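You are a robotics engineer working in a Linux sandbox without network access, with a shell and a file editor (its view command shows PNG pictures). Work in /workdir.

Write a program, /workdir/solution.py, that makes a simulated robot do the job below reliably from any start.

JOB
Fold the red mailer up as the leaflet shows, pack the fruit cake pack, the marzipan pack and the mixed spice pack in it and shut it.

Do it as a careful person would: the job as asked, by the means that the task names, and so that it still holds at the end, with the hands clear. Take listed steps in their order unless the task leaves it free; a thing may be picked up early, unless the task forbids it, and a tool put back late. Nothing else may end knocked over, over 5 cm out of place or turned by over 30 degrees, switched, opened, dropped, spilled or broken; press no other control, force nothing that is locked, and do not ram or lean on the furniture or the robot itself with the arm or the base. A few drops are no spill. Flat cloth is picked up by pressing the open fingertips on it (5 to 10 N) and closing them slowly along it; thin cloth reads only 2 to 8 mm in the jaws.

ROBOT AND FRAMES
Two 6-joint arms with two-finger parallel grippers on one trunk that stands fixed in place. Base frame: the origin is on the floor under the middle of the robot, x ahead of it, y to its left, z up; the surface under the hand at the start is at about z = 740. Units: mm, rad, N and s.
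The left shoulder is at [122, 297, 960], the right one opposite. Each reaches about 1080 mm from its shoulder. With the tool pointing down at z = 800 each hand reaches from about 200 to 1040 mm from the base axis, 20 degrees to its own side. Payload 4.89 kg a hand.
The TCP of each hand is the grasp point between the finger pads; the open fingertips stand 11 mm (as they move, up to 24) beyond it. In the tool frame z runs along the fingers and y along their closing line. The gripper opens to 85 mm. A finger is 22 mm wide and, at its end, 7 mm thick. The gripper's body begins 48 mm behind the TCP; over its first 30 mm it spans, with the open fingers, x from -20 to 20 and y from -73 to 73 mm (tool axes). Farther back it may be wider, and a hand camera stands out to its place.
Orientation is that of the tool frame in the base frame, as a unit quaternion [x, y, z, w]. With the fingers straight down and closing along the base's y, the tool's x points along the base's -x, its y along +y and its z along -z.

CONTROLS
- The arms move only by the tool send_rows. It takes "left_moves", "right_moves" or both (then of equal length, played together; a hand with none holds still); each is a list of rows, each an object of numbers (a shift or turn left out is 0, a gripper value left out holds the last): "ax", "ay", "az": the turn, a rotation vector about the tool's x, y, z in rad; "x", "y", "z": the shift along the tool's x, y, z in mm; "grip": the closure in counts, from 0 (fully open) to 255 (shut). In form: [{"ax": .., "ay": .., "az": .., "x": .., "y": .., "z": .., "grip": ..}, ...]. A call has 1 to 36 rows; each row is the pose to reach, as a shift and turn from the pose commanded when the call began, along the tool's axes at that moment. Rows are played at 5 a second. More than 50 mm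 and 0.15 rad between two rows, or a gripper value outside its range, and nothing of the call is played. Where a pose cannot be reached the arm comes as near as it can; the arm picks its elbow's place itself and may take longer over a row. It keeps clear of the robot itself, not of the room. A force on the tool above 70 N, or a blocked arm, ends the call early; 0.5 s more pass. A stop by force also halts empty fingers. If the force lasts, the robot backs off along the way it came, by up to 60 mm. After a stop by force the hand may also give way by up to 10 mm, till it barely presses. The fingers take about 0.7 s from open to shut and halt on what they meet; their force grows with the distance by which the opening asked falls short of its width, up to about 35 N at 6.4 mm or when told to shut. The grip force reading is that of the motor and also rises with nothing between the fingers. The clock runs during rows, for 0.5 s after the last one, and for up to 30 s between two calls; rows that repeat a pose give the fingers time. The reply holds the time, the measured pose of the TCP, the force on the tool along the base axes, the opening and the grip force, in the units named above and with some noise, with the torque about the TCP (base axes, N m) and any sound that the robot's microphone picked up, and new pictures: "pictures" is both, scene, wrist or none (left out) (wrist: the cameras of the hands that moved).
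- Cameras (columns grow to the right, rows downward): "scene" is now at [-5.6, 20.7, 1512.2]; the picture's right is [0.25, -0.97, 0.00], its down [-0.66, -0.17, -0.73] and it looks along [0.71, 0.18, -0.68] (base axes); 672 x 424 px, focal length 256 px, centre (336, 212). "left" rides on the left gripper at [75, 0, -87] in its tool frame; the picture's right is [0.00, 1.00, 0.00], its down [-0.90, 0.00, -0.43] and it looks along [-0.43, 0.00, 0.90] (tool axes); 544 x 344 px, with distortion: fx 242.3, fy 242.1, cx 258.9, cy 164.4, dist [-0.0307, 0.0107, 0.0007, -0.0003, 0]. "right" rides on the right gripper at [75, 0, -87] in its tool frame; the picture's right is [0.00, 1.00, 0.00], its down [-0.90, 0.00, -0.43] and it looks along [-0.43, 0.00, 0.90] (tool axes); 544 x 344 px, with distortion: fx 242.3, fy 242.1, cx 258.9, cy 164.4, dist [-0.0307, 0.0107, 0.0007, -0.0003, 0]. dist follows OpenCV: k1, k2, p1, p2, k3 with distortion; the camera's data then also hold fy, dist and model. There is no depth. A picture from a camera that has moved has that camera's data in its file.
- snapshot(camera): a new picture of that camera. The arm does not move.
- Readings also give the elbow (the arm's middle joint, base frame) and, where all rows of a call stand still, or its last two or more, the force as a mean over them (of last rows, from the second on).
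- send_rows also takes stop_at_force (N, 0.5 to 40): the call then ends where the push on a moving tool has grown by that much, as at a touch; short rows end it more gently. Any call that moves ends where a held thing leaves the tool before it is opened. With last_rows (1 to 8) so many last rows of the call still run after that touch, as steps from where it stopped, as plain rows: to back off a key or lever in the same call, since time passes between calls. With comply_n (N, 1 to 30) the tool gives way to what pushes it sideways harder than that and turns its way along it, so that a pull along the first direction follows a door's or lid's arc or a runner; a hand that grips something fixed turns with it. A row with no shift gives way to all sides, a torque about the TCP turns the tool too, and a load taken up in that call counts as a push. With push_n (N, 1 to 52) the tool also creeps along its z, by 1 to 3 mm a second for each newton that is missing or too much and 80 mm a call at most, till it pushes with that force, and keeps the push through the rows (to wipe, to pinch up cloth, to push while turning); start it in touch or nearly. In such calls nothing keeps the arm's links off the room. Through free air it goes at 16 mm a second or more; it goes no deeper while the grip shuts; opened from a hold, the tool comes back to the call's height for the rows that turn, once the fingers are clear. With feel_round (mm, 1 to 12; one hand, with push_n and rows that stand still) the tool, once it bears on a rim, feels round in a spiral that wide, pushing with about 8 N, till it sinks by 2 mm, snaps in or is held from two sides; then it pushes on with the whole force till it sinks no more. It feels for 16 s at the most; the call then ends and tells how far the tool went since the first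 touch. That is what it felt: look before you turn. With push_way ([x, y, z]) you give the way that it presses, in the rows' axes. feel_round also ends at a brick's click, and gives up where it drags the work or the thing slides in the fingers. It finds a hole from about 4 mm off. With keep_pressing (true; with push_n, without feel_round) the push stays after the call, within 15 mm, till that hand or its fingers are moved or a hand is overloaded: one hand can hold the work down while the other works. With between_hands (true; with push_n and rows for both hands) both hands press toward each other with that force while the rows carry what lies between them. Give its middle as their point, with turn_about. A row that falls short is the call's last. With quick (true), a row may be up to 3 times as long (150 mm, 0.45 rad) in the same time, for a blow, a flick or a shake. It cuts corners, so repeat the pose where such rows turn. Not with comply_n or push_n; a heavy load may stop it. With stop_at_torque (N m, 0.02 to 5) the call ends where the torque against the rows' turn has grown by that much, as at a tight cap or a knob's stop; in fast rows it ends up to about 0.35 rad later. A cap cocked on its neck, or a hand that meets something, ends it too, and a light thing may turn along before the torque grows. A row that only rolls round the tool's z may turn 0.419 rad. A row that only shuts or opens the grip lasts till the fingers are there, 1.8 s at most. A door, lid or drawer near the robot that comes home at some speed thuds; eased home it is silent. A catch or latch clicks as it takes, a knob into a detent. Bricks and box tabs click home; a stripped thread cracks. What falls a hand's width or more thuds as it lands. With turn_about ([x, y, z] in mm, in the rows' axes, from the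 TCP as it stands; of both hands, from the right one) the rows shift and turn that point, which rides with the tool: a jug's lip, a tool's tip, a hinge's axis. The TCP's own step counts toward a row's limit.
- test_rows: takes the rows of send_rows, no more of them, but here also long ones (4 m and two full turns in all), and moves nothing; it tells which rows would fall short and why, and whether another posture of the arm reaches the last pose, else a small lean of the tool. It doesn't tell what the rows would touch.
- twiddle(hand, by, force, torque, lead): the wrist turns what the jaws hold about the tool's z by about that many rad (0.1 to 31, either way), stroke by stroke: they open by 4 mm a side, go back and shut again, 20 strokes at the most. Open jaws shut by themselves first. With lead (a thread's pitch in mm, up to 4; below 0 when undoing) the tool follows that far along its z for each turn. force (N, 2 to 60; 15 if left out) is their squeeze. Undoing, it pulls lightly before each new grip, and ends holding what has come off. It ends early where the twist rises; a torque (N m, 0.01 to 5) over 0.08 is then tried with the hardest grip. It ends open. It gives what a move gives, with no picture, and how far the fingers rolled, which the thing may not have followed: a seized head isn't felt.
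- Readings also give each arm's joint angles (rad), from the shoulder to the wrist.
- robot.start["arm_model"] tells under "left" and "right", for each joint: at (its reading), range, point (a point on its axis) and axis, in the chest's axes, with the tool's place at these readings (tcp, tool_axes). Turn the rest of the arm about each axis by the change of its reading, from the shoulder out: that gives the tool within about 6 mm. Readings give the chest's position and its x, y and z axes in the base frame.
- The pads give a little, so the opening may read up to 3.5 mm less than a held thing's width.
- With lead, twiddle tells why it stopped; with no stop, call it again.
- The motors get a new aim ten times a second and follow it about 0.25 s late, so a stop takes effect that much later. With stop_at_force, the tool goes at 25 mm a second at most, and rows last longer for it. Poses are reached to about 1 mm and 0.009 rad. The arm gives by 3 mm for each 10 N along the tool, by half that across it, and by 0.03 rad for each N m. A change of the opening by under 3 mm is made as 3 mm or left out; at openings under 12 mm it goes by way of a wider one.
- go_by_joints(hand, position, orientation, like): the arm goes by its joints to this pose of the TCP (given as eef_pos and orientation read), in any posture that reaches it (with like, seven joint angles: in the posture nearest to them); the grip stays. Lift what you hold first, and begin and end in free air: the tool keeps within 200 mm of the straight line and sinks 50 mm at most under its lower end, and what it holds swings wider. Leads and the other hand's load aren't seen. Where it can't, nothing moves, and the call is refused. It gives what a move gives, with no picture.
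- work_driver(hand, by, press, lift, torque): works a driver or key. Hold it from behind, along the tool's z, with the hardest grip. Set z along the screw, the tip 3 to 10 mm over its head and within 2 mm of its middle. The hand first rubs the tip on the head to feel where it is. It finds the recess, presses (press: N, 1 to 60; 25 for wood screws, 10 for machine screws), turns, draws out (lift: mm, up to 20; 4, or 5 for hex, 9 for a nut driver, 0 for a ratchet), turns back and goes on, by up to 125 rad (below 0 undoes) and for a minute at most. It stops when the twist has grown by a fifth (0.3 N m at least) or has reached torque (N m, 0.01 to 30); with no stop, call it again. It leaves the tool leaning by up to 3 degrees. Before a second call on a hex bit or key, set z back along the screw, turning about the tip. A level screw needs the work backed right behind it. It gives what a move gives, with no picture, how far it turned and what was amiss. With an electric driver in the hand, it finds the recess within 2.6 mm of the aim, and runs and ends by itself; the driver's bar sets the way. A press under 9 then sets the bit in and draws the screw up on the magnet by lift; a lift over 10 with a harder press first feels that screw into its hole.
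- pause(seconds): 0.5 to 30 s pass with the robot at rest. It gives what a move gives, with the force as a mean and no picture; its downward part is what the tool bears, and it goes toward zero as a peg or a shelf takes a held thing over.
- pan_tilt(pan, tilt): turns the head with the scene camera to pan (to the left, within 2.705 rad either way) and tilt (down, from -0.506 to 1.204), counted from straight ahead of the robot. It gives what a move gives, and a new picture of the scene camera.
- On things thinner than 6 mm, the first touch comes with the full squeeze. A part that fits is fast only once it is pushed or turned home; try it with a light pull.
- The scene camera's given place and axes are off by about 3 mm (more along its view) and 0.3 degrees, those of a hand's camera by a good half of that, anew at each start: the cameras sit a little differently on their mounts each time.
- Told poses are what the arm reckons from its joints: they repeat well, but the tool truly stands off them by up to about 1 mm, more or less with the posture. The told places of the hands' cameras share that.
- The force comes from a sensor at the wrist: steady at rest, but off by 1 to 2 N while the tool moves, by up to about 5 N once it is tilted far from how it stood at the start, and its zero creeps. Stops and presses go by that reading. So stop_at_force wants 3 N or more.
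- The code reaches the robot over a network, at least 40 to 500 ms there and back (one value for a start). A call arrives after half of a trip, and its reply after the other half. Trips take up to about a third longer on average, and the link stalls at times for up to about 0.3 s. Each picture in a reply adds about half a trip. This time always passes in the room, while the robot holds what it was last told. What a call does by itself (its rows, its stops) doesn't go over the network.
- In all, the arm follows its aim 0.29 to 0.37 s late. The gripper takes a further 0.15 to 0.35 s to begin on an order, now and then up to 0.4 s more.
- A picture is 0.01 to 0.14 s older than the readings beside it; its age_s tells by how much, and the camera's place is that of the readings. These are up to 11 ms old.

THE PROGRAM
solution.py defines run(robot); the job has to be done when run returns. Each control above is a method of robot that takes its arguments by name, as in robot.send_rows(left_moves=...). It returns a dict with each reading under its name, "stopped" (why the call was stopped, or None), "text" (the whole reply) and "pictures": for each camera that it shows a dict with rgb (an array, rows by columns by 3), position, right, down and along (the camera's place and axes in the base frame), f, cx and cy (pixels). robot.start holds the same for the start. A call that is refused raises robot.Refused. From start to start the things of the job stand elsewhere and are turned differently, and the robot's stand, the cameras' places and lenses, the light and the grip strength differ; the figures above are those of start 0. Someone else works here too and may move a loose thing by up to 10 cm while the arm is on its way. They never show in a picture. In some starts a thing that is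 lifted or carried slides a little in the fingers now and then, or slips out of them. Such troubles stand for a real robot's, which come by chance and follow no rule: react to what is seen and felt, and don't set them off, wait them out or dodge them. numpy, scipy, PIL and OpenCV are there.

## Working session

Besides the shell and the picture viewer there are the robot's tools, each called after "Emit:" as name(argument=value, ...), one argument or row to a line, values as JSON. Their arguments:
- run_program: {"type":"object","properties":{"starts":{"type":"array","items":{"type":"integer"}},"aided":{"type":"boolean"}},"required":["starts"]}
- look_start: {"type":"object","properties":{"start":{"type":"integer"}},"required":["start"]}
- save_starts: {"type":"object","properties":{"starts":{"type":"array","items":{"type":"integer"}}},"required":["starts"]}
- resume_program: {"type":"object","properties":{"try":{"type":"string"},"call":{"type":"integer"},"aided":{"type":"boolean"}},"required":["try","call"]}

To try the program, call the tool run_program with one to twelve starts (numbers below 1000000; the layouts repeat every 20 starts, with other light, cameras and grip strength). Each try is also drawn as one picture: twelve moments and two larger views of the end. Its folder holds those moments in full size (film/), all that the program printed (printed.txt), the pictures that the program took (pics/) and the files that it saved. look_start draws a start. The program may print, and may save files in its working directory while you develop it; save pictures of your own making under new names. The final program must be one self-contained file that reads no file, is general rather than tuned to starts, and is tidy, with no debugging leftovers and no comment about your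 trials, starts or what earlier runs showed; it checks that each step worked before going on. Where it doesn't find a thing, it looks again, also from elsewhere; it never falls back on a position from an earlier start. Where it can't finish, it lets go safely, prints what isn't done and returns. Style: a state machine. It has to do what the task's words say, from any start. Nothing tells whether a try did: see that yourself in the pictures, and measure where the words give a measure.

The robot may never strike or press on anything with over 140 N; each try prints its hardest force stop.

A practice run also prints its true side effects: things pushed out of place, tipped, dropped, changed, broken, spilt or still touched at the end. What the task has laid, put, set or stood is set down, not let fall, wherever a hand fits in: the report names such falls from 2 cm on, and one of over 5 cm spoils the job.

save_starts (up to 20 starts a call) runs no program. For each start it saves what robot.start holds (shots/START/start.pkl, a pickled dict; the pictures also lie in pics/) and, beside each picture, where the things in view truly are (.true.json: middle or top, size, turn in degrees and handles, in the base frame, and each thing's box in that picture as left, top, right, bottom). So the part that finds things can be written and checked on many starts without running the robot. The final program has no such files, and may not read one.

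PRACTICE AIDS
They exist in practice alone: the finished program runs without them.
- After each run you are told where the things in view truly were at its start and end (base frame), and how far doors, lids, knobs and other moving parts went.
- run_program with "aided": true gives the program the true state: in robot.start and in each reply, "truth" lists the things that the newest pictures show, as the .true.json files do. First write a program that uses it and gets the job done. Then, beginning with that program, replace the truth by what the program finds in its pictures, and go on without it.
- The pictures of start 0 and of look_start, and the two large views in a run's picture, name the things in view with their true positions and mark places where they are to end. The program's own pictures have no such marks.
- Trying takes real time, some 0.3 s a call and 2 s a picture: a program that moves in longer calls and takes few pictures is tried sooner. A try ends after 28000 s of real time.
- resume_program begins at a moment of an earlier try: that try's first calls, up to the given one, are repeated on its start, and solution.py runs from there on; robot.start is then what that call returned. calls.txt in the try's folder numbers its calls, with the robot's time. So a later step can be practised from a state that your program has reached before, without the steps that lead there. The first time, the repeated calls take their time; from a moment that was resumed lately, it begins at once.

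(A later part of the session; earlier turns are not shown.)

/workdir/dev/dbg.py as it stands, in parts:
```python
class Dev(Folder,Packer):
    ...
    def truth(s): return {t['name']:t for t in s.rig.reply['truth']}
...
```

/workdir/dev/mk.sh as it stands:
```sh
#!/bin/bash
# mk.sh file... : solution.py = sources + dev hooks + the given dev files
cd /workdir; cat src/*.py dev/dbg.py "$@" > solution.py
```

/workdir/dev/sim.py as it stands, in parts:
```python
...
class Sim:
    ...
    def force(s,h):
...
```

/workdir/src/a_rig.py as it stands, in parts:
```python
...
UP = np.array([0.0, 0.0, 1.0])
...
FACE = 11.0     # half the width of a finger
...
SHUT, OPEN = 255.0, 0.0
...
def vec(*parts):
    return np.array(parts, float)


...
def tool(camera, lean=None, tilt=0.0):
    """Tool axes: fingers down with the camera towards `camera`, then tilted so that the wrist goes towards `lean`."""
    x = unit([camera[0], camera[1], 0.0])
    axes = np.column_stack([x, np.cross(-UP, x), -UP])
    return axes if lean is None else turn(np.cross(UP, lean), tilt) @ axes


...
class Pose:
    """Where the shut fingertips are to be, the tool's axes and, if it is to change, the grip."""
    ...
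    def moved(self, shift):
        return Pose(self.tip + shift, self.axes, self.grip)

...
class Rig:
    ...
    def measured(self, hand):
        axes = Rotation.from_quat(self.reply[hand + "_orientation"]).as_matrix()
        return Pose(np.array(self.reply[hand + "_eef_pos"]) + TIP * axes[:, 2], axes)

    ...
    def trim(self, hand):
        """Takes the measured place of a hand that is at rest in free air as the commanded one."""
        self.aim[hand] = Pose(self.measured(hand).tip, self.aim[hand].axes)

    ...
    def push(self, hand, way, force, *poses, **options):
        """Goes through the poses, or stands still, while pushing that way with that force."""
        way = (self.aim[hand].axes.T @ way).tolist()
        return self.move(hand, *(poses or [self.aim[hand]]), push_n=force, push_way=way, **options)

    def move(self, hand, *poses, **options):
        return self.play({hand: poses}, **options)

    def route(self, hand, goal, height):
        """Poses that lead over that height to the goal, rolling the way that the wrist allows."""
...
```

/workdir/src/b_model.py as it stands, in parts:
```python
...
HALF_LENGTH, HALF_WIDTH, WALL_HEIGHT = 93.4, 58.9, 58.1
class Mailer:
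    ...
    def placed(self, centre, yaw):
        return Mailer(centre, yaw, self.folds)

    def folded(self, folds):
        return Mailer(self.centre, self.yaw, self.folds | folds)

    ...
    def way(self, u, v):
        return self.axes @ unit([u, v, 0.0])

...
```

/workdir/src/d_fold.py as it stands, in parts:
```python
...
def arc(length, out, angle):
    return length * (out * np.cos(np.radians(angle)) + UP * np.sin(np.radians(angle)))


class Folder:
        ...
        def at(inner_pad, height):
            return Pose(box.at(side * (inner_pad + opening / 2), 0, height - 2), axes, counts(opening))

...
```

View /workdir/runs/019_start9/film.png

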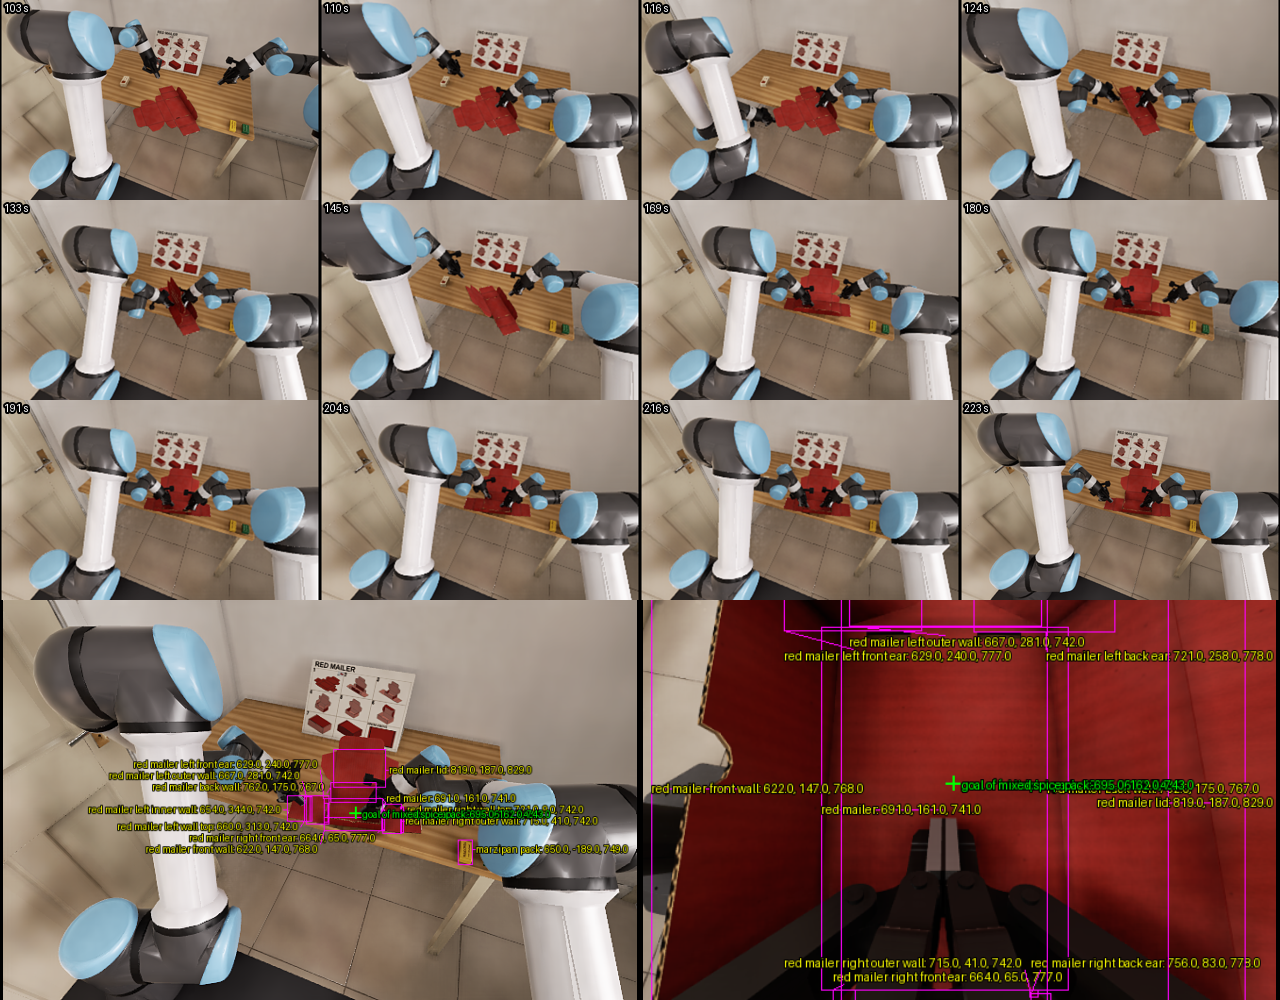

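Emit:
resume_program(
  try="runs/019_start9",
  call=77,
  aided=true,
)

```text
start 9: the program ran to its end; ended at 292 s after 39 calls; force stops 0; side effects: none; picture: runs/020_start9/film.png
truly, at the start (base frame, mm): red mailer middle [774.0, 333.0, 741.0], turned 180.0 degrees; fruit cake pack middle [796.0, 608.0, 755.0], turned 11.0 degrees; red mailer inside top [774.0, 329.0, 743.0], turned 180.0 degrees; marzipan pack middle [631.0, 66.0, 749.0], turned 81.0 degrees; mixed spice pack middle [733.0, 4.0, 750.0], turned 159.0 degrees; red mailer right front ear middle [658.0, 420.0, 741.0], turned to -0.0 degrees (shut 90.0, open 0.0); red mailer right inner wall middle [587.0, 333.0, 741.0], turned to -0.0 degrees (shut 90.0, open 0.0); red mailer right wall top middle [619.0, 333.0, 741.0], turned to -0.0 degrees (shut 90.0, open 0.0); red mailer right lid wing middle [669.0, 157.0, 741.0], turned to 0.0 degrees (shut 90.0, open 0.0); red mailer right outer wall middle [651.0, 333.0, 741.0], turned to -0.0 degrees (shut 90.0, open 0.0); red mailer tuck flap middle [772.0, 75.0, 741.0], turned to -0.0 degrees (shut 90.0, open 0.0); red mailer lid middle [773.0, 158.0, 741.0], turned to -0.0 degrees (shut 90.0, open 0.0); red mailer right back ear middle [657.0, 246.0, 741.0], turned to 0.0 degrees (shut 90.0, open 0.0); red mailer front wall middle [774.0, 420.0, 741.0], turned to 0.0 degrees (shut 90.0, open 0.0)
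truly, at the end (base frame, mm): red mailer middle [691.0, 161.0, 741.0], turned -79.0 degrees; fruit cake pack middle [796.0, 608.0, 755.0], turned 11.0 degrees; red mailer inside top [695.0, 162.0, 743.0], turned -79.0 degrees; marzipan pack middle [650.0, -189.0, 749.0], turned 0.0 degrees; mixed spice pack middle [650.0, -259.0, 750.0], turned -180.0 degrees; red mailer right front ear middle [664.0, 65.0, 777.0], turned to 92.0 degrees (shut 90.0, open 0.0); red mailer right back ear middle [757.0, 83.0, 778.0], turned to 90.6 degrees (shut 90.0, open 0.0); red mailer left back ear middle [722.0, 258.0, 778.0], turned to 92.4 degrees (shut 90.0, open 0.0); red mailer left front ear middle [629.0, 239.0, 777.0], turned to 91.4 degrees (shut 90.0, open 0.0); red mailer right outer wall middle [715.0, 41.0, 742.0], turned to 0.5 degrees (shut 90.0, open 0.0); red mailer right lid wing middle [840.0, 85.0, 830.0], turned to 1.0 degrees (shut 90.0, open 0.0); red mailer left lid wing middle [800.0, 288.0, 830.0], turned to 0.2 degrees (shut 90.0, open 0.0); red mailer left outer wall middle [667.0, 281.0, 742.0], turned to 0.1 degrees (shut 90.0, open 0.0); red mailer left wall top middle [661.0, 313.0, 742.0], turned to 0.0 degrees (shut 90.0, open 0.0); red mailer right wall top middle [722.0, 9.0, 742.0], turned to -0.2 degrees (shut 90.0, open 0.0); red mailer front wall middle [623.0, 147.0, 768.0], turned to 67.8 degrees (shut 90.0, open 0.0)
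truly, parts that move: red mailer right front ear turns from 90 (shut) to 0 (open) degrees: -0 at the start, -0 to 159.4 on the way, 92 at the end; red mailer right inner wall turns from 90 (shut) to 0 (open) degrees: -0 at the start, -0.3 to -0 on the way, -0.3 at the end; red mailer right wall top turns from 90 (shut) to 0 (open) degrees: -0 at the start, -0.2 to -0 on the way, -0.2 at the end; red mailer right lid wing turns from 90 (shut) to 0 (open) degrees: 0 at the start, 0 to 1.1 on the way, 1 at the end; red mailer right outer wall turns from 90 (shut) to 0 (open) degrees: -0 at the start, -0 to 0.6 on the way, 0.5 at the end; red mailer tuck flap turns from 90 (shut) to 0 (open) degrees: -0 at the start, -0 to 1.1 on the way, 1 at the end; red mailer lid turns from 90 (shut) to 0 (open) degrees: -0 at the start, -47.5 to 9 on the way, -22.9 at the end; red mailer right back ear turns from 90 (shut) to 0 (open) degrees: 0 at the start, -1.3 to 158.3 on the way, 90.6 at the end
4  3.8] 
[lifted] t=255.7 [691, 161, 741] -79.0  back=62 front=68 Lbe=92 Lfre=91 Rbe=91 Rfre=92 FL [-6.5  1.6 25.6] FR [ 0.1 -0.1 -0.6] 
[lifted] t=257.4 [691, 161, 741] -79.0  back=62 front=68 Lbe=92 Lfre=91 Rbe=91 Rfre=92 FL [-6.1  0.5 25.4] FR [ 0.3 -0.2  0.5] 
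[set] t=258.9 [691, 161, 741] -79.0  back=62 front=68 Lbe=92 Lfre=91 Rbe=91 Rfre=92 FL [-4.8  1.4 25.9] FR [-0.4  0.   0.3] 
[raised] t=265.2 [691, 161, 741] -79.0  back=62 front=68 Lbe=92 Lfre=91 Rbe=91 Rfre=92 FL [-4.5  1.5 25.3] FR [-0.2  2.   1.7] 
[x] t=267.3 [691, 161, 741] -79.0  back=62 front=68 Lbe=92 Lfre=91 lid=-23 Rbe=91 Rfre=92 FL [-4.1  1.9 25. ] FR [0.  2.1 1.2] 
[.0] t=273.0 [691, 161, 741] -79.0  back=62 front=68 Lbe=92 Lfre=91 Rbe=91 Rfre=92 FL [-3.8  1.1 24.9] FR [0.5 1.  0.1] 
[.1] t=274.3 [691, 161, 741] -79.0  back=62 front=68 Lbe=92 Lfre=91 Rbe=91 Rfre=92 FL [-3.8  1.1 25.2] FR [-0.2  0.  -0.4] 
[.2] t=275.6 [691, 161, 741] -79.0  back=62 front=68 Lbe=92 Lfre=91 Rbe=91 Rfre=92 FL [-3.8  1.2 24.6] FR [-0.2  0.   0.2] 
[.3] t=276.9 [691, 161, 741] -79.0  back=62 front=68 Lbe=92 Lfre=91 Rbe=91 Rfre=92 FL [-4.3  1.1 25.4] FR [0.2 1.1 0.8] 
[.4] t=277.9 [691, 161, 741] -79.0  back=62 front=68 Lbe=92 Lfre=91 Rbe=91 Rfre=92 FL [-3.8  1.1 25. ] FR [-0.5 -0.3  0.3] 
[.5] t=279.0 [692, 161, 741] -79.0  back=62 front=68 Lbe=92 Lfre=91 Rbe=91 Rfre=92 FL [-4.1  1.1 25.1] FR [-0.3  0.2  0.9] 
[.6] t=280.1 [692, 161, 741] -79.0  back=62 front=68 Lbe=92 Lfre=91 Rbe=91 Rfre=92 FL [-3.8  1.1 25.5] FR [0.5 0.8 0.9] 
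[.7] t=281.2 [692, 161, 741] -79.0  back=62 front=68 Lbe=92 Lfre=91 Rbe=91 Rfre=92 FL [-4.   1.2 24.6] FR [-0.4 -0.2  0.3] 
[.8] t=282.3 [692, 161, 741] -79.0  back=62 front=68 Lbe=92 Lfre=91 Rbe=91 Rfre=92 FL [-3.7  1.2 25.2] FR [ 0.4  0.  -0.3] 
[.9] t=283.4 [692, 161, 741] -79.0  back=62 front=68 Lbe=92 Lfre=91 Rbe=91 Rfre=92 FL [-3.5  1.4 25.2] FR [0.  0.7 0.3] 
[.10] t=284.4 [692, 161, 741] -79.0  back=62 front=68 Lbe=92 Lfre=91 Rbe=91 Rfre=92 FL [-4.   1.7 25. ] FR [-0.6  1.2  0.9] 
[rolled] t=284.4 [692, 161, 741] -79.0  back=62 front=68 Lbe=92 Lfre=91 Rbe=91 Rfre=92 FL [-4.   1.7 25. ] FR [-0.6  1.2  0.9] 
[closing] t=287.5 [691, 161, 741] -79.0  back=62 front=68 Lbe=92 Lfre=91 Rbe=91 Rfre=92 FL [-0.6  1.6 -0.6] FR [-1.   0.8  0.6] 
[pinched] t=289.2 [691, 161, 741] -79.0  back=62 front=68 Lbe=92 Lfre=91 Rbe=91 Rfre=92 FL [-0.4  1.6 -0.5] FR [-0.5  0.5  0.7] 
[x] t=292.2 [691, 161, 741] -79.0  front=68 Lbe=92 Lfre=91 Rbe=91 Rfre=92 FL [-0.5  1.4 -0.7] FR [-0.4 -0.2  0.4]
```

```bash
cd /workdir; head -12 runs/020_start9/printed.txt | cut -c1-250; sed -n 78,100p runs/020_start9/calls.txt
```

```text
[go] t=222.8 [691, 161, 741] -79.0  back=62 front=68 Lbe=92 Lfre=92 Rbe=91 Rfre=92 FL [-0.3  1.6 -0.5] FR [-3.6  1.6 25.2] 
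[pushed] t=228.9 [691, 161, 741] -79.0  back=62 front=68 Lbe=92 Lfre=92 Rbe=91 Rfre=92 FL [-1.   2.9  4.8] FR [-3.5  2.1 25.1] 
[lifted] t=230.6 [691, 161, 741] -79.0  back=62 front=68 Lbe=92 Lfre=92 Rbe=91 Rfre=92 FL [-0.2  0.6 -0.2] FR [-3.8  1.9 24.9] 
[lifted] t=232.3 [691, 161, 741] -79.0  back=62 front=68 Lbe=92 Lfre=92 Rbe=91 Rfre=92 FL [ 0.3  0.5 -0.2] FR [-3.5  2.4 24.8] 
[set] t=233.8 [691, 161, 741] -79.0  back=62 front=68 Lbe=92 Lfre=92 Rbe=91 Rfre=92 FL [0.  0.2 0. ] FR [-4.6  1.4 25.7] 
[raised] t=239.9 [691, 161, 741] -79.0  back=62 front=68 Lbe=92 Lfre=92 Rbe=91 Rfre=92 FL [-0.5  2.  -0.5] FR [-4.2  2.2 25.1] 
[x] t=244.5 [691, 161, 741] -79.0  back=62 front=68 Rbe=91 Rfre=92 FL [-0.8  1.1 -0.7] FR [-0.6  1.9  1.6] 
[pushed] t=254.1 [691, 161, 741] -79.0  back=62 front=68 Lbe=92 Lfre=91 Rbe=91 Rfre=92 FL [-6.6  1.3 25.6] FR [-0.4 -6.4  3.8] 
[lifted] t=255.7 [691, 161, 741] -79.0  back=62 front=68 Lbe=92 Lfre=91 Rbe=91 Rfre=92 FL [-6.5  1.6 25.6] FR [ 0.1 -0.1 -0.6] 
[lifted] t=257.4 [691, 161, 741] -79.0  back=62 front=68 Lbe=92 Lfre=91 Rbe=91 Rfre=92 FL [-6.1  0.5 25.4] FR [ 0.3 -0.2  0.5] 
[set] t=258.9 [691, 161, 741] -79.0  back=62 front=68 Lbe=92 Lfre=91 Rbe=91 Rfre=92 FL [-4.8  1.4 25.9] FR [-0.4  0.   0.3] 
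[raised] t=265.2 [691, 161, 741] -79.0  back=62 front=68 Lbe=92 Lfre=91 Rbe=91 Rfre=92 FL [-4.5  1.5 25.3] FR [-0.2  2.   1.7] 
78 223.9 s send_rows
79 226.8 s send_rows
80 227.9 s send_rows
81 228.9 s send_rows
82 230.6 s send_rows
83 232.3 s send_rows
84 233.8 s send_rows
85 237.9 s send_rows
86 239.9 s pause
87 242.2 s send_rows
88 244.5 s send_rows
89 247.5 s send_rows
90 248.6 s send_rows
91 251.9 s send_rows
92 253.0 s send_rows
93 254.1 s send_rows
94 255.7 s send_rows
95 257.4 s send_rows
96 258.9 s send_rows
97 263.0 s send_rows
98 265.2 s pause
99 267.3 s send_rows
100 271.8 s send_rows
```

```bash
cd /workdir; cat > dev/e12.py <<'EOF'
def run(robot):
    j=Dev(robot); rig=j.rig
    box=j.box=j.box.placed(vec(691,161,740),-79).folded({'front wall':68,'back wall':62})
    hand='left'; side=-1
    out, hinge, length = box.way(side, 0), box.at(side * HALF_LENGTH, 0), 119.3
    axes=tool(-out)
    def nt(tag):
        T=j.truth(); m=rig.measured(hand).tip-hinge
        print(tag,'r %.1f z %.1f'%(m@out-FACE,m[2]),'Fout %.1f Fz %.1f'%(rig.force(hand)@out,rig.force(hand)[2]),[T.get('red mailer left '+n,{}).get('now') for n in('outer wall','wall top','inner wall')])
    start = Pose(hinge + out * (length + FACE + 5) + UP * 0.3, axes, SHUT)
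    rig.move(hand, *rig.route(hand, start.moved(UP * 20), hinge[2] + 120)); rig.trim(hand); nt('above')
    rig.move(hand, start, step=12); nt('down')
    for k in range(3): rig.push(hand,-out,10,dwell=1); nt('push')
    angs=[0,2,5,9,14,20,27,35,44]
    for low,high in zip(angs,angs[1:]):
        now = rig.aim[hand].moved(-arc(length, out, low))
        rig.push(hand, -arc(1.0, out, low * 1.4), 10,*[now.moved(arc(length, out, angle)) for angle in np.linspace(low, high, 5)[1:]]); nt(high)
    rig.move(hand, Pose((*start.tip[:2], rig.aim[hand].tip[2]), axes), start.moved(UP * 4)); nt('set')
EOF
dev/mk.sh dev/e12.py
```

```text
(no output)
```

Emit:
resume_program(
  try="runs/020_start9",
  call=78,
  aided=true,
)

```text
start 9: the program ran to its end; ended at 245 s after 14 calls; force stops 0; side effects: gift box is still touched; picture: runs/021_start9/film.png
truly, at the start (base frame, mm): red mailer middle [774.0, 333.0, 741.0], turned 180.0 degrees; fruit cake pack middle [796.0, 608.0, 755.0], turned 11.0 degrees; red mailer inside top [774.0, 329.0, 743.0], turned 180.0 degrees; marzipan pack middle [631.0, 66.0, 749.0], turned 81.0 degrees; mixed spice pack middle [733.0, 4.0, 750.0], turned 159.0 degrees; red mailer right front ear middle [658.0, 420.0, 741.0], turned to -0.0 degrees (shut 90.0, open 0.0); red mailer right inner wall middle [587.0, 333.0, 741.0], turned to -0.0 degrees (shut 90.0, open 0.0); red mailer right wall top middle [619.0, 333.0, 741.0], turned to -0.0 degrees (shut 90.0, open 0.0); red mailer right lid wing middle [669.0, 157.0, 741.0], turned to 0.0 degrees (shut 90.0, open 0.0); red mailer right outer wall middle [651.0, 333.0, 741.0], turned to -0.0 degrees (shut 90.0, open 0.0); red mailer tuck flap middle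 [772.0, 75.0, 741.0], turned to -0.0 degrees (shut 90.0, open 0.0); red mailer lid middle [773.0, 158.0, 741.0], turned to -0.0 degrees (shut 90.0, open 0.0); red mailer right back ear middle [657.0, 246.0, 741.0], turned to 0.0 degrees (shut 90.0, open 0.0); red mailer front wall middle [774.0, 420.0, 741.0], turned to 0.0 degrees (shut 90.0, open 0.0)
truly, at the end (base frame, mm): red mailer middle [691.0, 160.0, 741.0], turned -79.0 degrees; red mailer inside top [695.0, 161.0, 743.0], turned -79.0 degrees; marzipan pack middle [650.0, -189.0, 749.0], turned 0.0 degrees; red mailer left inner wall middle [655.0, 341.0, 756.0], turned to -0.4 degrees (shut 90.0, open 0.0); red mailer right front ear middle [664.0, 64.0, 777.0], turned to 92.1 degrees (shut 90.0, open 0.0); red mailer right back ear middle [757.0, 82.0, 778.0], turned to 90.6 degrees (shut 90.0, open 0.0); red mailer left wall top middle [661.0, 312.0, 743.0], turned to 23.4 degrees (shut 90.0, open 0.0); red mailer front wall middle [623.0, 147.0, 768.0], turned to 67.8 degrees (shut 90.0, open 0.0); red mailer back wall middle [762.0, 175.0, 767.0], turned to 62.2 degrees (shut 90.0, open 0.0); red mailer right outer wall middle [715.0, 40.0, 742.0], turned to 0.0 degrees (shut 90.0, open 0.0); red mailer left outer wall middle [667.0, 280.0, 742.0], turned to 0.2 degrees (shut 90.0, open 0.0); red mailer right wall top middle [722.0, 9.0, 742.0], turned to -0.0 degrees (shut 90.0, open 0.0); red mailer left front ear middle [629.0, 239.0, 777.0], turned to 91.5 degrees (shut 90.0, open 0.0); red mailer left back ear middle [721.0, 257.0, 778.0], turned to 92.5 degrees (shut 90.0, open 0.0); red mailer lid middle [819.0, 186.0, 829.0], turned to -22.9 degrees (shut 90.0, open 0.0); red mailer right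 inner wall middle [728.0, -23.0, 742.0], turned to -0.0 degrees (shut 90.0, open 0.0)
truly, parts that move: red mailer right front ear turns from 90 (shut) to 0 (open) degrees: -0 at the start, -0 to 92.1 on the way, 92.1 at the end; red mailer right inner wall turns from 90 (shut) to 0 (open) degrees: -0 at the start, -0 to -0 on the way, -0 at the end; red mailer right wall top turns from 90 (shut) to 0 (open) degrees: -0 at the start, -0 to -0 on the way, -0 at the end; red mailer right lid wing turns from 90 (shut) to 0 (open) degrees: 0 at the start, 0 to 0 on the way, 0 at the end; red mailer right outer wall turns from 90 (shut) to 0 (open) degrees: -0 at the start, -0 to -0 on the way, 0 at the end; red mailer tuck flap turns from 90 (shut) to 0 (open) degrees: -0 at the start, -0 to -0 on the way, -0 at the end; red mailer lid turns from 90 (shut) to 0 (open) degrees: -0 at the start, -22.9 to -0 on the way, -22.9 at the end; red mailer right back ear turns from 90 (shut) to 0 (open) degrees: 0 at the start, 0 to 90.7 on the way, 90.6 at the end
above r 124.2 z 20.6 Fout 0.2 Fz 0.3 [0.5, -0.0, -0.0]
down r 124.1 z 0.2 Fout 0.0 Fz 1.9 [0.5, -0.0, -0.0]
push r 120.5 z 0.1 Fout 3.5 Fz 1.7 [0.5, -0.0, -0.0]
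push r 120.4 z 0.2 Fout 9.2 Fz 1.6 [0.5, -0.0, -0.0]
push r 120.3 z 0.2 Fout 8.8 Fz 1.5 [0.5, -0.0, -0.0]
2 r 120.1 z 4.2 Fout 8.8 Fz -0.2 [2.1, 0.2, -0.0]
5 r 119.4 z 10.1 Fout 8.8 Fz 0.0 [2.5, 2.8, 2.6]
9 r 117.7 z 18.5 Fout 8.3 Fz 0.3 [1.5, 7.9, 7.7]
14 r 113.7 z 28.9 Fout 7.7 Fz 0.9 [1.5, 13.3, 13.1]
20 r 107.9 z 40.0 Fout 6.3 Fz 0.9 [3.5, 19.7, 14.9]
27 r 98.8 z 52.3 Fout 4.4 Fz 1.0 [5.1, 30.9, 14.9]
35 r 85.3 z 63.3 Fout 3.1 Fz 0.3 [8.0, 42.7, 14.9]
44 r 69.1 z 72.2 Fout 2.1 Fz -0.3 [12.0, 54.7, 13.9]
set r 123.2 z 4.9 Fout 0.4 Fz 0.2 [0.2, 23.4, -0.4]
```

```bash
cd /workdir; cat dev/sim.py
```

```text
"""Rough offline model of the cell, for designing motions."""
import numpy as np, mujoco, cv2, pickle, copy
from scipy.spatial.transform import Rotation as Rot
from scipy.spatial import ConvexHull
unit=lambda v: np.asarray(v,float)/np.linalg.norm(v)
exec(open('/workdir/dev/kin.py').read())
sym=lambda P:P+[(-u,v) for u,v in P[::-1]]
PAN={'base':(None,None,None,0,sym([(93.4,-58.9),(93.4,58.9)])),
 'front wall':('base',(0,-58.9),(-1,0),180,sym([(90,-116.2),(90,-58.9)])),
 'back wall':('base',(0,58.9),(1,0),180,sym([(90,58.9),(90,117)])),
 'lid':('back wall',(0,117),(1,0),164,sym([(82,117),(82,231.6)])),
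 'tuck flap':('lid',(0,231.6),(1,0),152,sym([(76,231.6),(76,268),(71,279),(60,283.5)]))}
for n,s in(('right',1),('left',-1)):
    m=lambda P:[(s*u,v) for u,v in P]
    PAN[n+' front ear']=('front wall',(s*90,0),(0,-s),52,m([(90,-62),(141,-62),(143.5,-64.5),(143.5,-98.5),(119,-112),(90,-114.2)]))
    PAN[n+' back ear']=('back wall',(s*90,0),(0,-s),52,m([(90,62),(141,62),(143.5,64.5),(143.5,99),(119,112.5),(90,115)]))
    PAN[n+' outer wall']=('base',(s*93.4,0),(0,-s),119,m([(93.4,-60),(151.5,-60),(151.5,60),(93.4,60)]))
    PAN[n+' wall top']=(n+' outer wall',(s*151.5,0),(0,-s),112,m([(151.5,-56),(158.2,-56),(158.2,56),(151.5,56)]))
    PAN[n+' inner wall']=(n+' wall top',(s*158.2,0),(0,-s),112,m([(158.2,-55.7),(212.7,-53),(212.7,53),(158.2,55.7)]))
    PAN[n+' lid wing']=('lid',(s*82,0),(0,-s),105,m([(82,120),(94,124),(108,136),(120,152),(129.5,168),(129.5,208),(82,225)]))
PACKS={'fruit cake pack':((96,44,30),.08,(230,220,190)),'marzipan pack':((72,34,18),.04,(220,190,40)),'mixed spice pack':((56,36,20),.02,(30,130,60))}
def f(v,k=1e-3): return ' '.join(f'{x*k:.6g}' for x in np.ravel(v))
def prism(P,ax,a,b):
    return np.array([np.insert(np.array(p,float),ax,t) for p in P for t in(a,b)])
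def circ(r,n=12,c=(0,0)): return [(c[0]+r*np.cos(t),c[1]+r*np.sin(t)) for t in np.arange(n)*2*np.pi/n]
def bar(a,b,r): return circ(r,8,a)+circ(r,8,b)
class Sim:
    class Refused(Exception): pass
    def __init__(s,start=12,pos=(690,20),yaw=-90,edge=600,packs=None,rest=None,ratio=1.,table=None):
        s.args=dict(start=start,pos=pos,yaw=yaw,edge=edge,packs=packs,rest=rest,ratio=ratio,table=table)
        st=pickle.load(open(f'/workdir/shots/{start}/start.pkl','rb')); s.st=st; s.ratio=ratio
        s.arm={h:Arm(st['arm_model'][h],np.array(st['chest position'])) for h in('left','right')}
        s.q={h:s.arm[h].q0.copy() for h in s.arm}; s.verts={}; s.col={}; meshes=[]
        def geom(name,V,col,cls,mass=None):
            s.verts[name]=np.array(V,float); s.col[name]=col; meshes.append(f'<mesh name="{name}" vertex="{f(V)}"/>')
            return f'<geom name="{name}" type="mesh" mesh="{name}" class="{cls}"'+(f' mass="{mass}"' if mass else '')+'/>'
        def panel(n):
            par,pv,ax,L,P=PAN[n]; V=prism(P,2,-1.5,1.5); area=ConvexHull(P).volume
            x=f'<body name="{n}">' if par else f'<body name="{n}" pos="{f([*pos,741.5])}" euler="0 0 {np.radians(yaw)}"><freejoint name="base"/>'
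            if par: x+=f'<joint name="{n}" pos="{f([*pv,0])}" axis="{ax[0]} {ax[1]} 0" damping="{L*2e-5}" armature="3e-5"/>'
            x+=geom(n,V,(190,40,40) if par else (150,30,30),'card',area*5e-7)
            return x+''.join(panel(k) for k in PAN if PAN[k][0]==n)+'</body>'
        body=panel('base'); eq=act=exc=''
        for n in('left','right'):
            exc+=f'<exclude body1="{n} outer wall" body2="{n} inner wall"/>'
        for h in('left','right'):
            p=st[h+'_eef_pos']; c=(90,110,200) if h=='left' else (90,170,110); cl='g'+h[0]
            body+=f'<body name="{h}_m" mocap="true" pos="{f(p)}" quat="0 0 1 0"><site name="{h}_m"/></body>'
            body+=f'<body name="{h}" pos="{f(p)}" quat="0 0 1 0" gravcomp="1"><joint name="{h}" type="free"/><site name="{h}"/><inertial pos="0 0 0" mass="1.5" diaginertia=".01 .01 .01"/>'
            body+=geom(h+'_palm',prism([(-28,-49),(28,-49),(42,-80),(38,-98),(-38,-98),(-42,-80)],0,-19,19),c,cl)
            body+=geom(h+'_can',prism(circ(38),2,-95,-215),c,cl)+geom(h+'_plug',prism([(-33,-22),(-54,-22),(-54,22),(-33,22)],2,-80,-125),c,cl)
            body+=geom(h+'_cam',prism([(63,-93),(83,-82),(100,-104),(78,-116)],1,-22,22),c,cl)+geom(h+'_stalk',prism(bar((36,-120),(70,-103),5),1,-10,10),c,cl)
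            for k in(1,-1):
                n=f'{h}{k}'; m=lambda P:[(k*y,z) for y,z in P]; I='<inertial pos="0 0 0" mass=".02" diaginertia="1e-5 1e-5 1e-5"/>'
                body+=f'<body name="{n}a" gravcomp="1">{I}<joint name="{n}a" pos="{f([0,k*13.2,-78])}" axis="{k} 0 0" armature=".002" damping=".3"/>'
                body+=geom(n+'_link',prism(m(bar((13.2,-78),(38,-48.5),6)),0,-19,19),c,cl)+geom(n+'_link2',prism(m(bar((38,-48.5),(50.2,-34),5.5)),0,-14.5,14.5),c,cl)
                body+=f'<body name="{n}f" gravcomp="1">{I}<joint name="{n}f" pos="{f([0,k*50.2,-34])}" axis="{k} 0 0" armature=".002"/>'
                body+=geom(n+'_pad',prism(m([(42.5,-27),(49.4,-27),(49.4,10.5),(42.5,10.5)]),0,-11,11),(200,200,200),cl)
                body+=geom(n+'_back',prism(m([(49,-28),(55.5,-28),(54,4),(49,4)]),0,-8,8),c,cl)
                body+=geom(n+'_heel',prism(m([(46,-28),(56,-26),(70,-34),(74,-41),(68,-46),(48,-38)]),0,-13,13),c,cl)+'</body></body>'
                body+=f'<body name="{n}b" gravcomp="1">{I}<joint name="{n}b" pos="{f([0,k*30.6,-84])}" axis="{k} 0 0" armature=".002"/>'
                body+=geom(n+'_coupler',prism(m(bar((62.1,-88),(67.8,-40.3),6)),0,-8,8),c,cl)+geom(n+'_driver',prism(m(bar((30.6,-84),(62,-82),8)),0,-12,12),c,cl)+'</body>'
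                eq+=f'<joint joint1="{n}f" joint2="{n}a" polycoef="0 -1 0 0 0" solref=".004 1" solimp=".99 .999 .001"/><joint joint1="{n}b" joint2="{n}a" solref=".004 1" solimp=".99 .999 .001"/>'
            body+='</body>'; eq+=f'<joint joint1="{h}1a" joint2="{h}-1a" solref=".004 1" solimp=".99 .999 .001"/>'
            for g,k,d in(('1 0 0 0 0 0',4000,130),('0 1 0 0 0 0',4000,130),('0 0 1 0 0 0',2400,100),('0 0 0 1 0 0',33,1),('0 0 0 0 1 0',33,1),('0 0 0 0 0 1',33,1)):
                act+=f'<position site="{h}" refsite="{h}_m" gear="{g}" kp="{k}" kv="{d}"/>'
            act+=f'<position name="{h}" joint="{h}1a" kp="60" forcerange="-3.8 3.8"/>'
        for n,(x,y,a) in (packs or {}).items():
            sz,ms,c=PACKS[n]; V=prism([(i*sz[0]/2,j*sz[1]/2) for i,j in((1,1),(1,-1),(-1,-1),(-1,1))],2,-sz[2]/2,sz[2]/2)
            body+=f'<body name="{n}" pos="{f([x,y,740+sz[2]/2])}" euler="0 0 {np.radians(a)}"><freejoint/>{geom(n,V,c,"pack",ms)}</body>'
        s.packs=list(packs or {})
        tc,ta=table or ((edge+350,310),0); s.table=(tc,ta)
        xml=f'''<mujoco><compiler angle="radian"/><option timestep=".002" integrator="implicitfast" cone="elliptic" impratio="30"/>
<default><geom solref=".006 1" solimp=".95 .99 .001" friction=".7"/><default class="card"><geom priority="2" solref=".008 1" friction=".45" contype="1" conaffinity="15"/></default>
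<default class="pack"><geom contype="1" conaffinity="15"/></default>
<default class="gl"><geom contype="2" conaffinity="13"/></default><default class="gr"><geom contype="4" conaffinity="11"/></default></default>
<asset>{''.join(meshes)}</asset><worldbody><geom name="table" type="box" pos="{f([*tc,725])}" euler="0 0 {np.radians(ta)}" size=".35 .61 .015" contype="8" conaffinity="7"/>{body}</worldbody>
<contact>{exc}</contact><equality>{eq}</equality><actuator>{act}</actuator></mujoco>'''
        s.m=mujoco.MjModel.from_xml_string(xml); s.d=mujoco.MjData(s.m)
        s.cr=[n for n in PAN if n!='base']; s.jid=np.array([s.m.joint(n).id for n in s.cr]); s.qa=s.m.jnt_qposadr[s.jid]
        s.My=np.array([PAN[n][3]*.9e-3 for n in s.cr]); s.rest=np.radians([(rest or {}).get(n,0.) for n in s.cr]); s.top=np.abs(s.rest)/.6
        s.d.qpos[s.qa]=s.rest; s.held=np.zeros(len(s.cr)); s.click={}
        s.cmd={h:(np.array(st[h+'_eef_pos']),np.diag([-1.,1,-1])) for h in s.arm}; s.g={h:0. for h in s.arm}; s.gnow=dict(s.g)
        s.hull={}
        for n,V in s.verts.items():
            H=ConvexHull(V); F={}
            for sx,e in zip(H.simplices,H.equations): F.setdefault(tuple(np.round(e,3)),set()).update(sx)
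            s.hull[n]=[]
            for e,ids in F.items():
                P=V[list(ids)]; c=P.mean(0); a=unit(P[0]-c); b=np.cross(e[:3],a); s.hull[n].append((P[np.argsort(np.arctan2((P-c)@b,(P-c)@a))],np.array(e[:3])))
        s.frames=[]; s.touch={}; s.minel={h:9 for h in s.arm}; s.warn=set(); s.fmax=0
        mujoco.mj_forward(s.m,s.d); s.creases(); s.start=s.reply()
    def save(s,fn): pickle.dump((s.args,{k:getattr(s,k) for k in('q','rest','top','held','click','cmd','g','gnow')},{k:getattr(s.d,k).copy() for k in('qpos','qvel','ctrl','mocap_pos','mocap_quat')},s.d.time),open(fn,'wb'))
    @staticmethod
    def load(fn):
        a,x,d,t=pickle.load(open(fn,'rb')); s=Sim(**a); s.__dict__.update(x); s.d.time=t
        for k,v in d.items(): getattr(s.d,k)[:]=v
        s.creases(); mujoco.mj_forward(s.m,s.d); s.start=s.reply(); return s
    def creases(s,dt=.02):
        q=s.d.qpos[s.qa]; s.top=np.maximum(s.top,np.abs(q)); span=np.maximum(np.radians(17),np.radians(10.5)+.38*s.top)/s.ratio
        s.rest=np.clip(s.rest,q-span,q+span); lim=span*.92
        s.rest+=(np.clip(s.rest,q-lim,q+lim)-s.rest)*dt/2.5
        k=s.My/.162*(.29-.07*np.minimum(1,s.top/1.75))/span; r=s.rest.copy()
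        for n in('left','right'):
            i=[s.cr.index(n+x) for x in(' outer wall',' wall top',' inner wall')]
            if np.degrees(q[i[1]]+q[i[2]])>177 and abs(np.degrees(q[i].sum())-270)<8 and n not in s.click: s.click[n]=s.d.time
            if n in s.click: r[i]=np.pi/2; k[i]=2
        s.m.jnt_stiffness[s.jid]=k; s.m.qpos_spring[s.qa]=r
    def pose(s,n): b=s.d.body(n); return b.xpos*1e3,b.xmat.reshape(3,3).copy()
    def force(s,h):
        F=np.zeros(3); w=np.zeros(6); root=s.m.body(h).id
        for i,c in enumerate(s.d.contact):
            r=[s.m.body_rootid[s.m.geom_bodyid[g]]==root for g in(c.geom1,c.geom2)]
            if r[0]!=r[1]:
                mujoco.mj_contactForce(s.m,s.d,i,w); F+=c.frame.reshape(3,3).T@w[:3]*(1 if r[1] else -1)
                k=(s.m.geom(c.geom1).name,s.m.geom(c.geom2).name); k=k if r[0] else k[::-1]
                if w[0]>.2: k=(k[0][0]+'_'+k[0].split('_')[1],k[1]); s.touch[k]=max(s.touch.get(k,0),w[0])
        s.fmax=max(s.fmax,np.linalg.norm(F)); return F
    def tick(s):
        for i,h in enumerate(('left','right')):
            p,R=s.cmd[h]; s.d.mocap_pos[i]=p/1e3; s.d.mocap_quat[i]=np.roll(Rot.from_matrix(R).as_quat(),1)
            s.gnow[h]+=np.clip(s.g[h]-s.gnow[h],-7,7); y=(85*(1-s.gnow[h]/255)-(6 if s.gnow[h]>=255 else 0))/2-5.5
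            s.d.ctrl[7*i+6]=np.arcsin(37/57.5)-np.arcsin(y/57.5)
        s.creases(); mujoco.mj_step(s.m,s.d,10)
    def width(s,h): return 2*(57.5*np.sin(np.arcsin(37/57.5)-s.d.joint(h+'1a').qpos[0])+5.5)
    def reply(s,stopped=None,text=''):
        r=dict(time_s=round(s.d.time,1),stopped=stopped,text=text,pictures={},arm_model=s.st['arm_model']); r['chest position']=s.st['chest position']
        for h in s.arm:
            p,R=s.pose(h); r[h+'_eef_pos']=p.round(1).tolist(); r[h+'_orientation']=Rot.from_matrix(R).as_quat().tolist(); r[h+'_ft_force']=s.force(h).round(1).tolist()
            r[h+'_gripper_width']=round(s.width(h),1); r[h+'_joint angles']=np.insert(s.q[h],2,0).tolist(); r[h+'_finger_force']=0
        T=[]
        for n in['base']+s.packs:
            p,R=s.pose(n); T.append(dict(name='red mailer' if n=='base' else n,centre=p.round(1).tolist(),yaw=round(np.degrees(np.arctan2(R[1,0],R[0,0])),1),tilt=round(np.degrees(np.arccos(min(1,R[2,2])))),size=(PACKS.get(n) or [0])[0]))
        T+=[dict(name='red mailer '+n,now=round(float(np.degrees(a)),1)) for n,a in zip(s.cr,s.d.qpos[s.qa])]; r['truth']=T
        return r
    def links(s,h):
        p,R,P,X=s.arm[h].fk(s.q[h]); n=X[1]*(1 if (P[1]-P[0])@X[1]>0 else -1)
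        return [(P[1],P[2]+n*138,58),(P[2],P[3],45),(P[3]-n*30,P[4],42),(P[4]-unit(P[5]-P[4])*45,P[5],42),(P[5]-R[:,2]*55,p-R[:,2]*200,42)]
    def check(s):
        L={h:s.links(h)+[(s.cmd[h][0]-s.cmd[h][1][:,2]*200,s.cmd[h][0]-s.cmd[h][1][:,2]*110,40)] for h in s.arm}; t=np.linspace(0,1,9)[:,None]
        for i,(a,b,r) in enumerate(L['left']):
            for j,(c,d,q) in enumerate(L['right']):
                if np.linalg.norm((a+t*(b-a))[:,None]-(c+t*(d-c))[None],axis=-1).min()<r+q+15: s.warn.add(f'arms near {i}-{j}')
        for h in L:
            for i,(a,b,r) in enumerate(L[h][1:]):
                if min(a[2],b[2])-r<750: s.warn.add(f'{h} link {i+1} low')
    def pause(s,seconds):
        for _ in range(int(seconds/.02)): s.tick()
        return s.reply()
    def send_rows(s,left_moves=None,right_moves=None,pictures=None,stop_at_force=None,push_n=None,push_way=(0,0,1),**kw):
        mv={h:r for h,r in(('left',left_moves),('right',right_moves)) if r}; c0=dict(s.cmd); F0={h:s.force(h) for h in mv}; stop=None; text=''; off=np.zeros(3)
        if push_n:
            push_n*=.85; ph=next(iter(mv)); way=c0[ph][1]@unit(push_way); Ff=-s.force(ph)@way
            for k in range(300):
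                Ff+=(-s.force(ph)@way-Ff)*.3
                if Ff>.6*push_n: break
                off+=way*np.clip(push_n-Ff,-10,10)*.02*1.5; s.cmd[ph]=(c0[ph][0]+off,c0[ph][1]); s.tick()
        for i in range(len(next(iter(mv.values())))):
            a=dict(s.cmd); b={}; n=10
            for h in mv:
                r=mv[h][i]; p,R=c0[h]; b[h]=(p+off+R@[r.get(k,0) for k in'xyz'],R@Rot.from_rotvec([r.get(k,0) for k in('ax','ay','az')]).as_matrix())
                s.g[h]=r.get('grip',s.g[h]); s.q[h],e=s.arm[h].ik(*b[h],s.q[h]); s.minel[h]=min(s.minel[h],s.q[h][2])
                if e>1: s.warn.add(f'{h} UNREACHABLE q={s.q[h].round(1)[[2,4,5]]}')
                if stop_at_force: n=max(n,int(np.linalg.norm(b[h][0]-a[h][0])/.5))
            s.check(); w={h:Rot.from_matrix(a[h][1].T@b[h][1]).as_rotvec() for h in mv}
            for k in range(1,n+1):
                for h in mv: s.cmd[h]=(a[h][0]+(b[h][0]-a[h][0])*k/n,a[h][1]@Rot.from_rotvec(w[h]*k/n).as_matrix())
                if push_n:
                    Ff+=(-s.force(ph)@way-Ff)*.3; d=way*np.clip(push_n-Ff,-10,10)*.02*1.5; off+=d
                    a[ph]=(a[ph][0]+d,a[ph][1]); b[ph]=(b[ph][0]+d,b[ph][1])
                s.tick()
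                if stop_at_force or k%3==0:
                    F={h:s.force(h) for h in s.arm}
                    if any(np.linalg.norm(F[h])>70 for h in F): stop='force above 70 N'
                    if stop_at_force and any(np.linalg.norm(F[h]-F0[h])>stop_at_force for h in mv): stop='stopped in row: the force on the tool changed by as much as was asked'
                if stop: break
            if stop:
                for h in s.arm: s.cmd[h]=(s.pose(h)[0]+(s.cmd[h][0]-s.pose(h)[0])*.3,s.cmd[h][1])
                break
            if getattr(s,'film',0) and i%s.film==s.film-1: s.shot()
        for _ in range(25):
            if push_n and not stop: Ff+=(-s.force(ph)@way-Ff)*.3; s.cmd[ph]=(s.cmd[ph][0]+way*np.clip(push_n-Ff,-10,10)*.02*1.5,s.cmd[ph][1])
            s.tick()
        if stop and '70' in stop and getattr(s,'strict',1): s.note('CRASH'); s.sheet('v2.png',[(0,1,-.2),(1,0,-.2),(0,0,-1)],cols=4,last=4,scale=.5); raise SystemExit
        return s.reply(stop,text)
    def polys(s):
        out=[]
        for n,H in s.hull.items():
            b=s.m.geom_bodyid[s.m.geom(n).id]; p=s.d.xpos[b]*1e3; R=s.d.xmat[b].reshape(3,3)
            out+=[(P@R.T+p,R@N,s.col[n]) for P,N in H]
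        return out
    def shot(s,tag=''): s.frames.append((s.polys(),s.pose('base'),f'{s.d.time:.1f} {tag}'))
    def render(s,fr,view,W=320,H=250,scale=.8,centre=(0,0,60)):
        polys,(c,Rb),tag=fr; yaw=np.arctan2(Rb[1,0],Rb[0,0]); M=Rot.from_euler('z',yaw).as_matrix()
        z=M@unit(view); x=unit(np.cross(z,[0,0,1])) if abs(z[2])<.99 else M[:,0]; y=np.cross(z,x); C=np.array([x,y,z]); o=np.r_[c[:2],740]+M@np.array(centre,float)
        im=np.full((H,W,3),245,'u1'); zb=np.full((H,W),1e9); Y,X=np.mgrid[:H,:W]
        tc,ta=s.table; T=Rot.from_euler('z',ta,degrees=True).apply([[-350,-610,0],[350,-610,0],[350,610,0],[-350,610,0]])+[*tc,740]
        px=lambda Q:Q[:,:2]*scale+[W/2,H/2]
        cv2.fillPoly(im,[px((T-o)@C.T).astype('i4')],(225,205,170))
        for P,N,col in polys:
            n=C@N
            if n[2]>-.01: continue
            Q=(P-o)@C.T; q=px(Q); x0,y0=np.maximum(q.min(0).astype(int)-1,0); x1,y1=np.minimum(q.max(0).astype(int)+2,[W,H])
            if x1<=x0 or y1<=y0: continue
            mk=np.zeros((y1-y0,x1-x0),'u1'); pp=[((q-[x0,y0])*16).astype('i4')]; cv2.fillPoly(mk,pp,1,8,4); cv2.polylines(mk,pp,True,2,1,8,4)
            D=np.clip((n@Q[0]-n[0]*(X[y0:y1,x0:x1]-W/2)/scale-n[1]*(Y[y0:y1,x0:x1]-H/2)/scale)/n[2],Q[:,2].min(),Q[:,2].max())
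            ok=(mk>0)&(D<zb[y0:y1,x0:x1]); zb[y0:y1,x0:x1][ok]=D[ok]; sh=.75+.35*abs(N@unit([.3,.5,1]))
            im[y0:y1,x0:x1][ok]=np.clip(np.array(col)*sh,0,255); im[y0:y1,x0:x1][ok&(mk==2)]=np.array(col)*.4
        cv2.putText(im,tag,(3,12),0,.4,(0,0,0)); cv2.rectangle(im,(0,0),(W-1,H-1),(0,0,0)); return im
    def sheet(s,fn,views,cols=5,last=15,**kw):
        fr=s.frames[-4:] if last==4 else s.frames if len(s.frames)<=last else [s.frames[int(i)] for i in np.linspace(0,len(s.frames)-1,last)]
        ims=[np.vstack([s.render(x,v,**kw) for v in views]) for x in fr]; ims+=[ims[0]*0]*(-len(ims)%cols)
        cv2.imwrite(fn,np.vstack([np.hstack(ims[i:i+cols]) for i in range(0,len(ims),cols)])[...,::-1])
    def note(s,tag,shot=True):
        r=s.reply(); m=r['truth'][0]
        an={n.replace('left ','L').replace('right ','R').replace(' wall','').replace('wall ','').replace(' ',''):round(float(np.degrees(a))) for n,a in zip(s.cr,s.d.qpos[s.qa]) if abs(a)>.03}
        print(f"[{tag}] t={r['time_s']}",m['centre'],m['yaw'],f"tilt{m['tilt']}",' '.join(f'{k}={v}' for k,v in an.items()),'|',' '.join(f'{a}>{b.replace("left ","L").replace("right ","R").replace(" ","")}:{v:.0f}' for (a,b),v in s.touch.items()),f'| Fmax {s.fmax:.0f} elbow {min(s.minel.values()):.2f}',sorted(s.warn)[:3] or '',s.click or '')
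        s.touch={}; s.warn=set(); s.minel={h:9 for h in s.arm}; s.fmax=0
        if shot: s.shot(tag)
```

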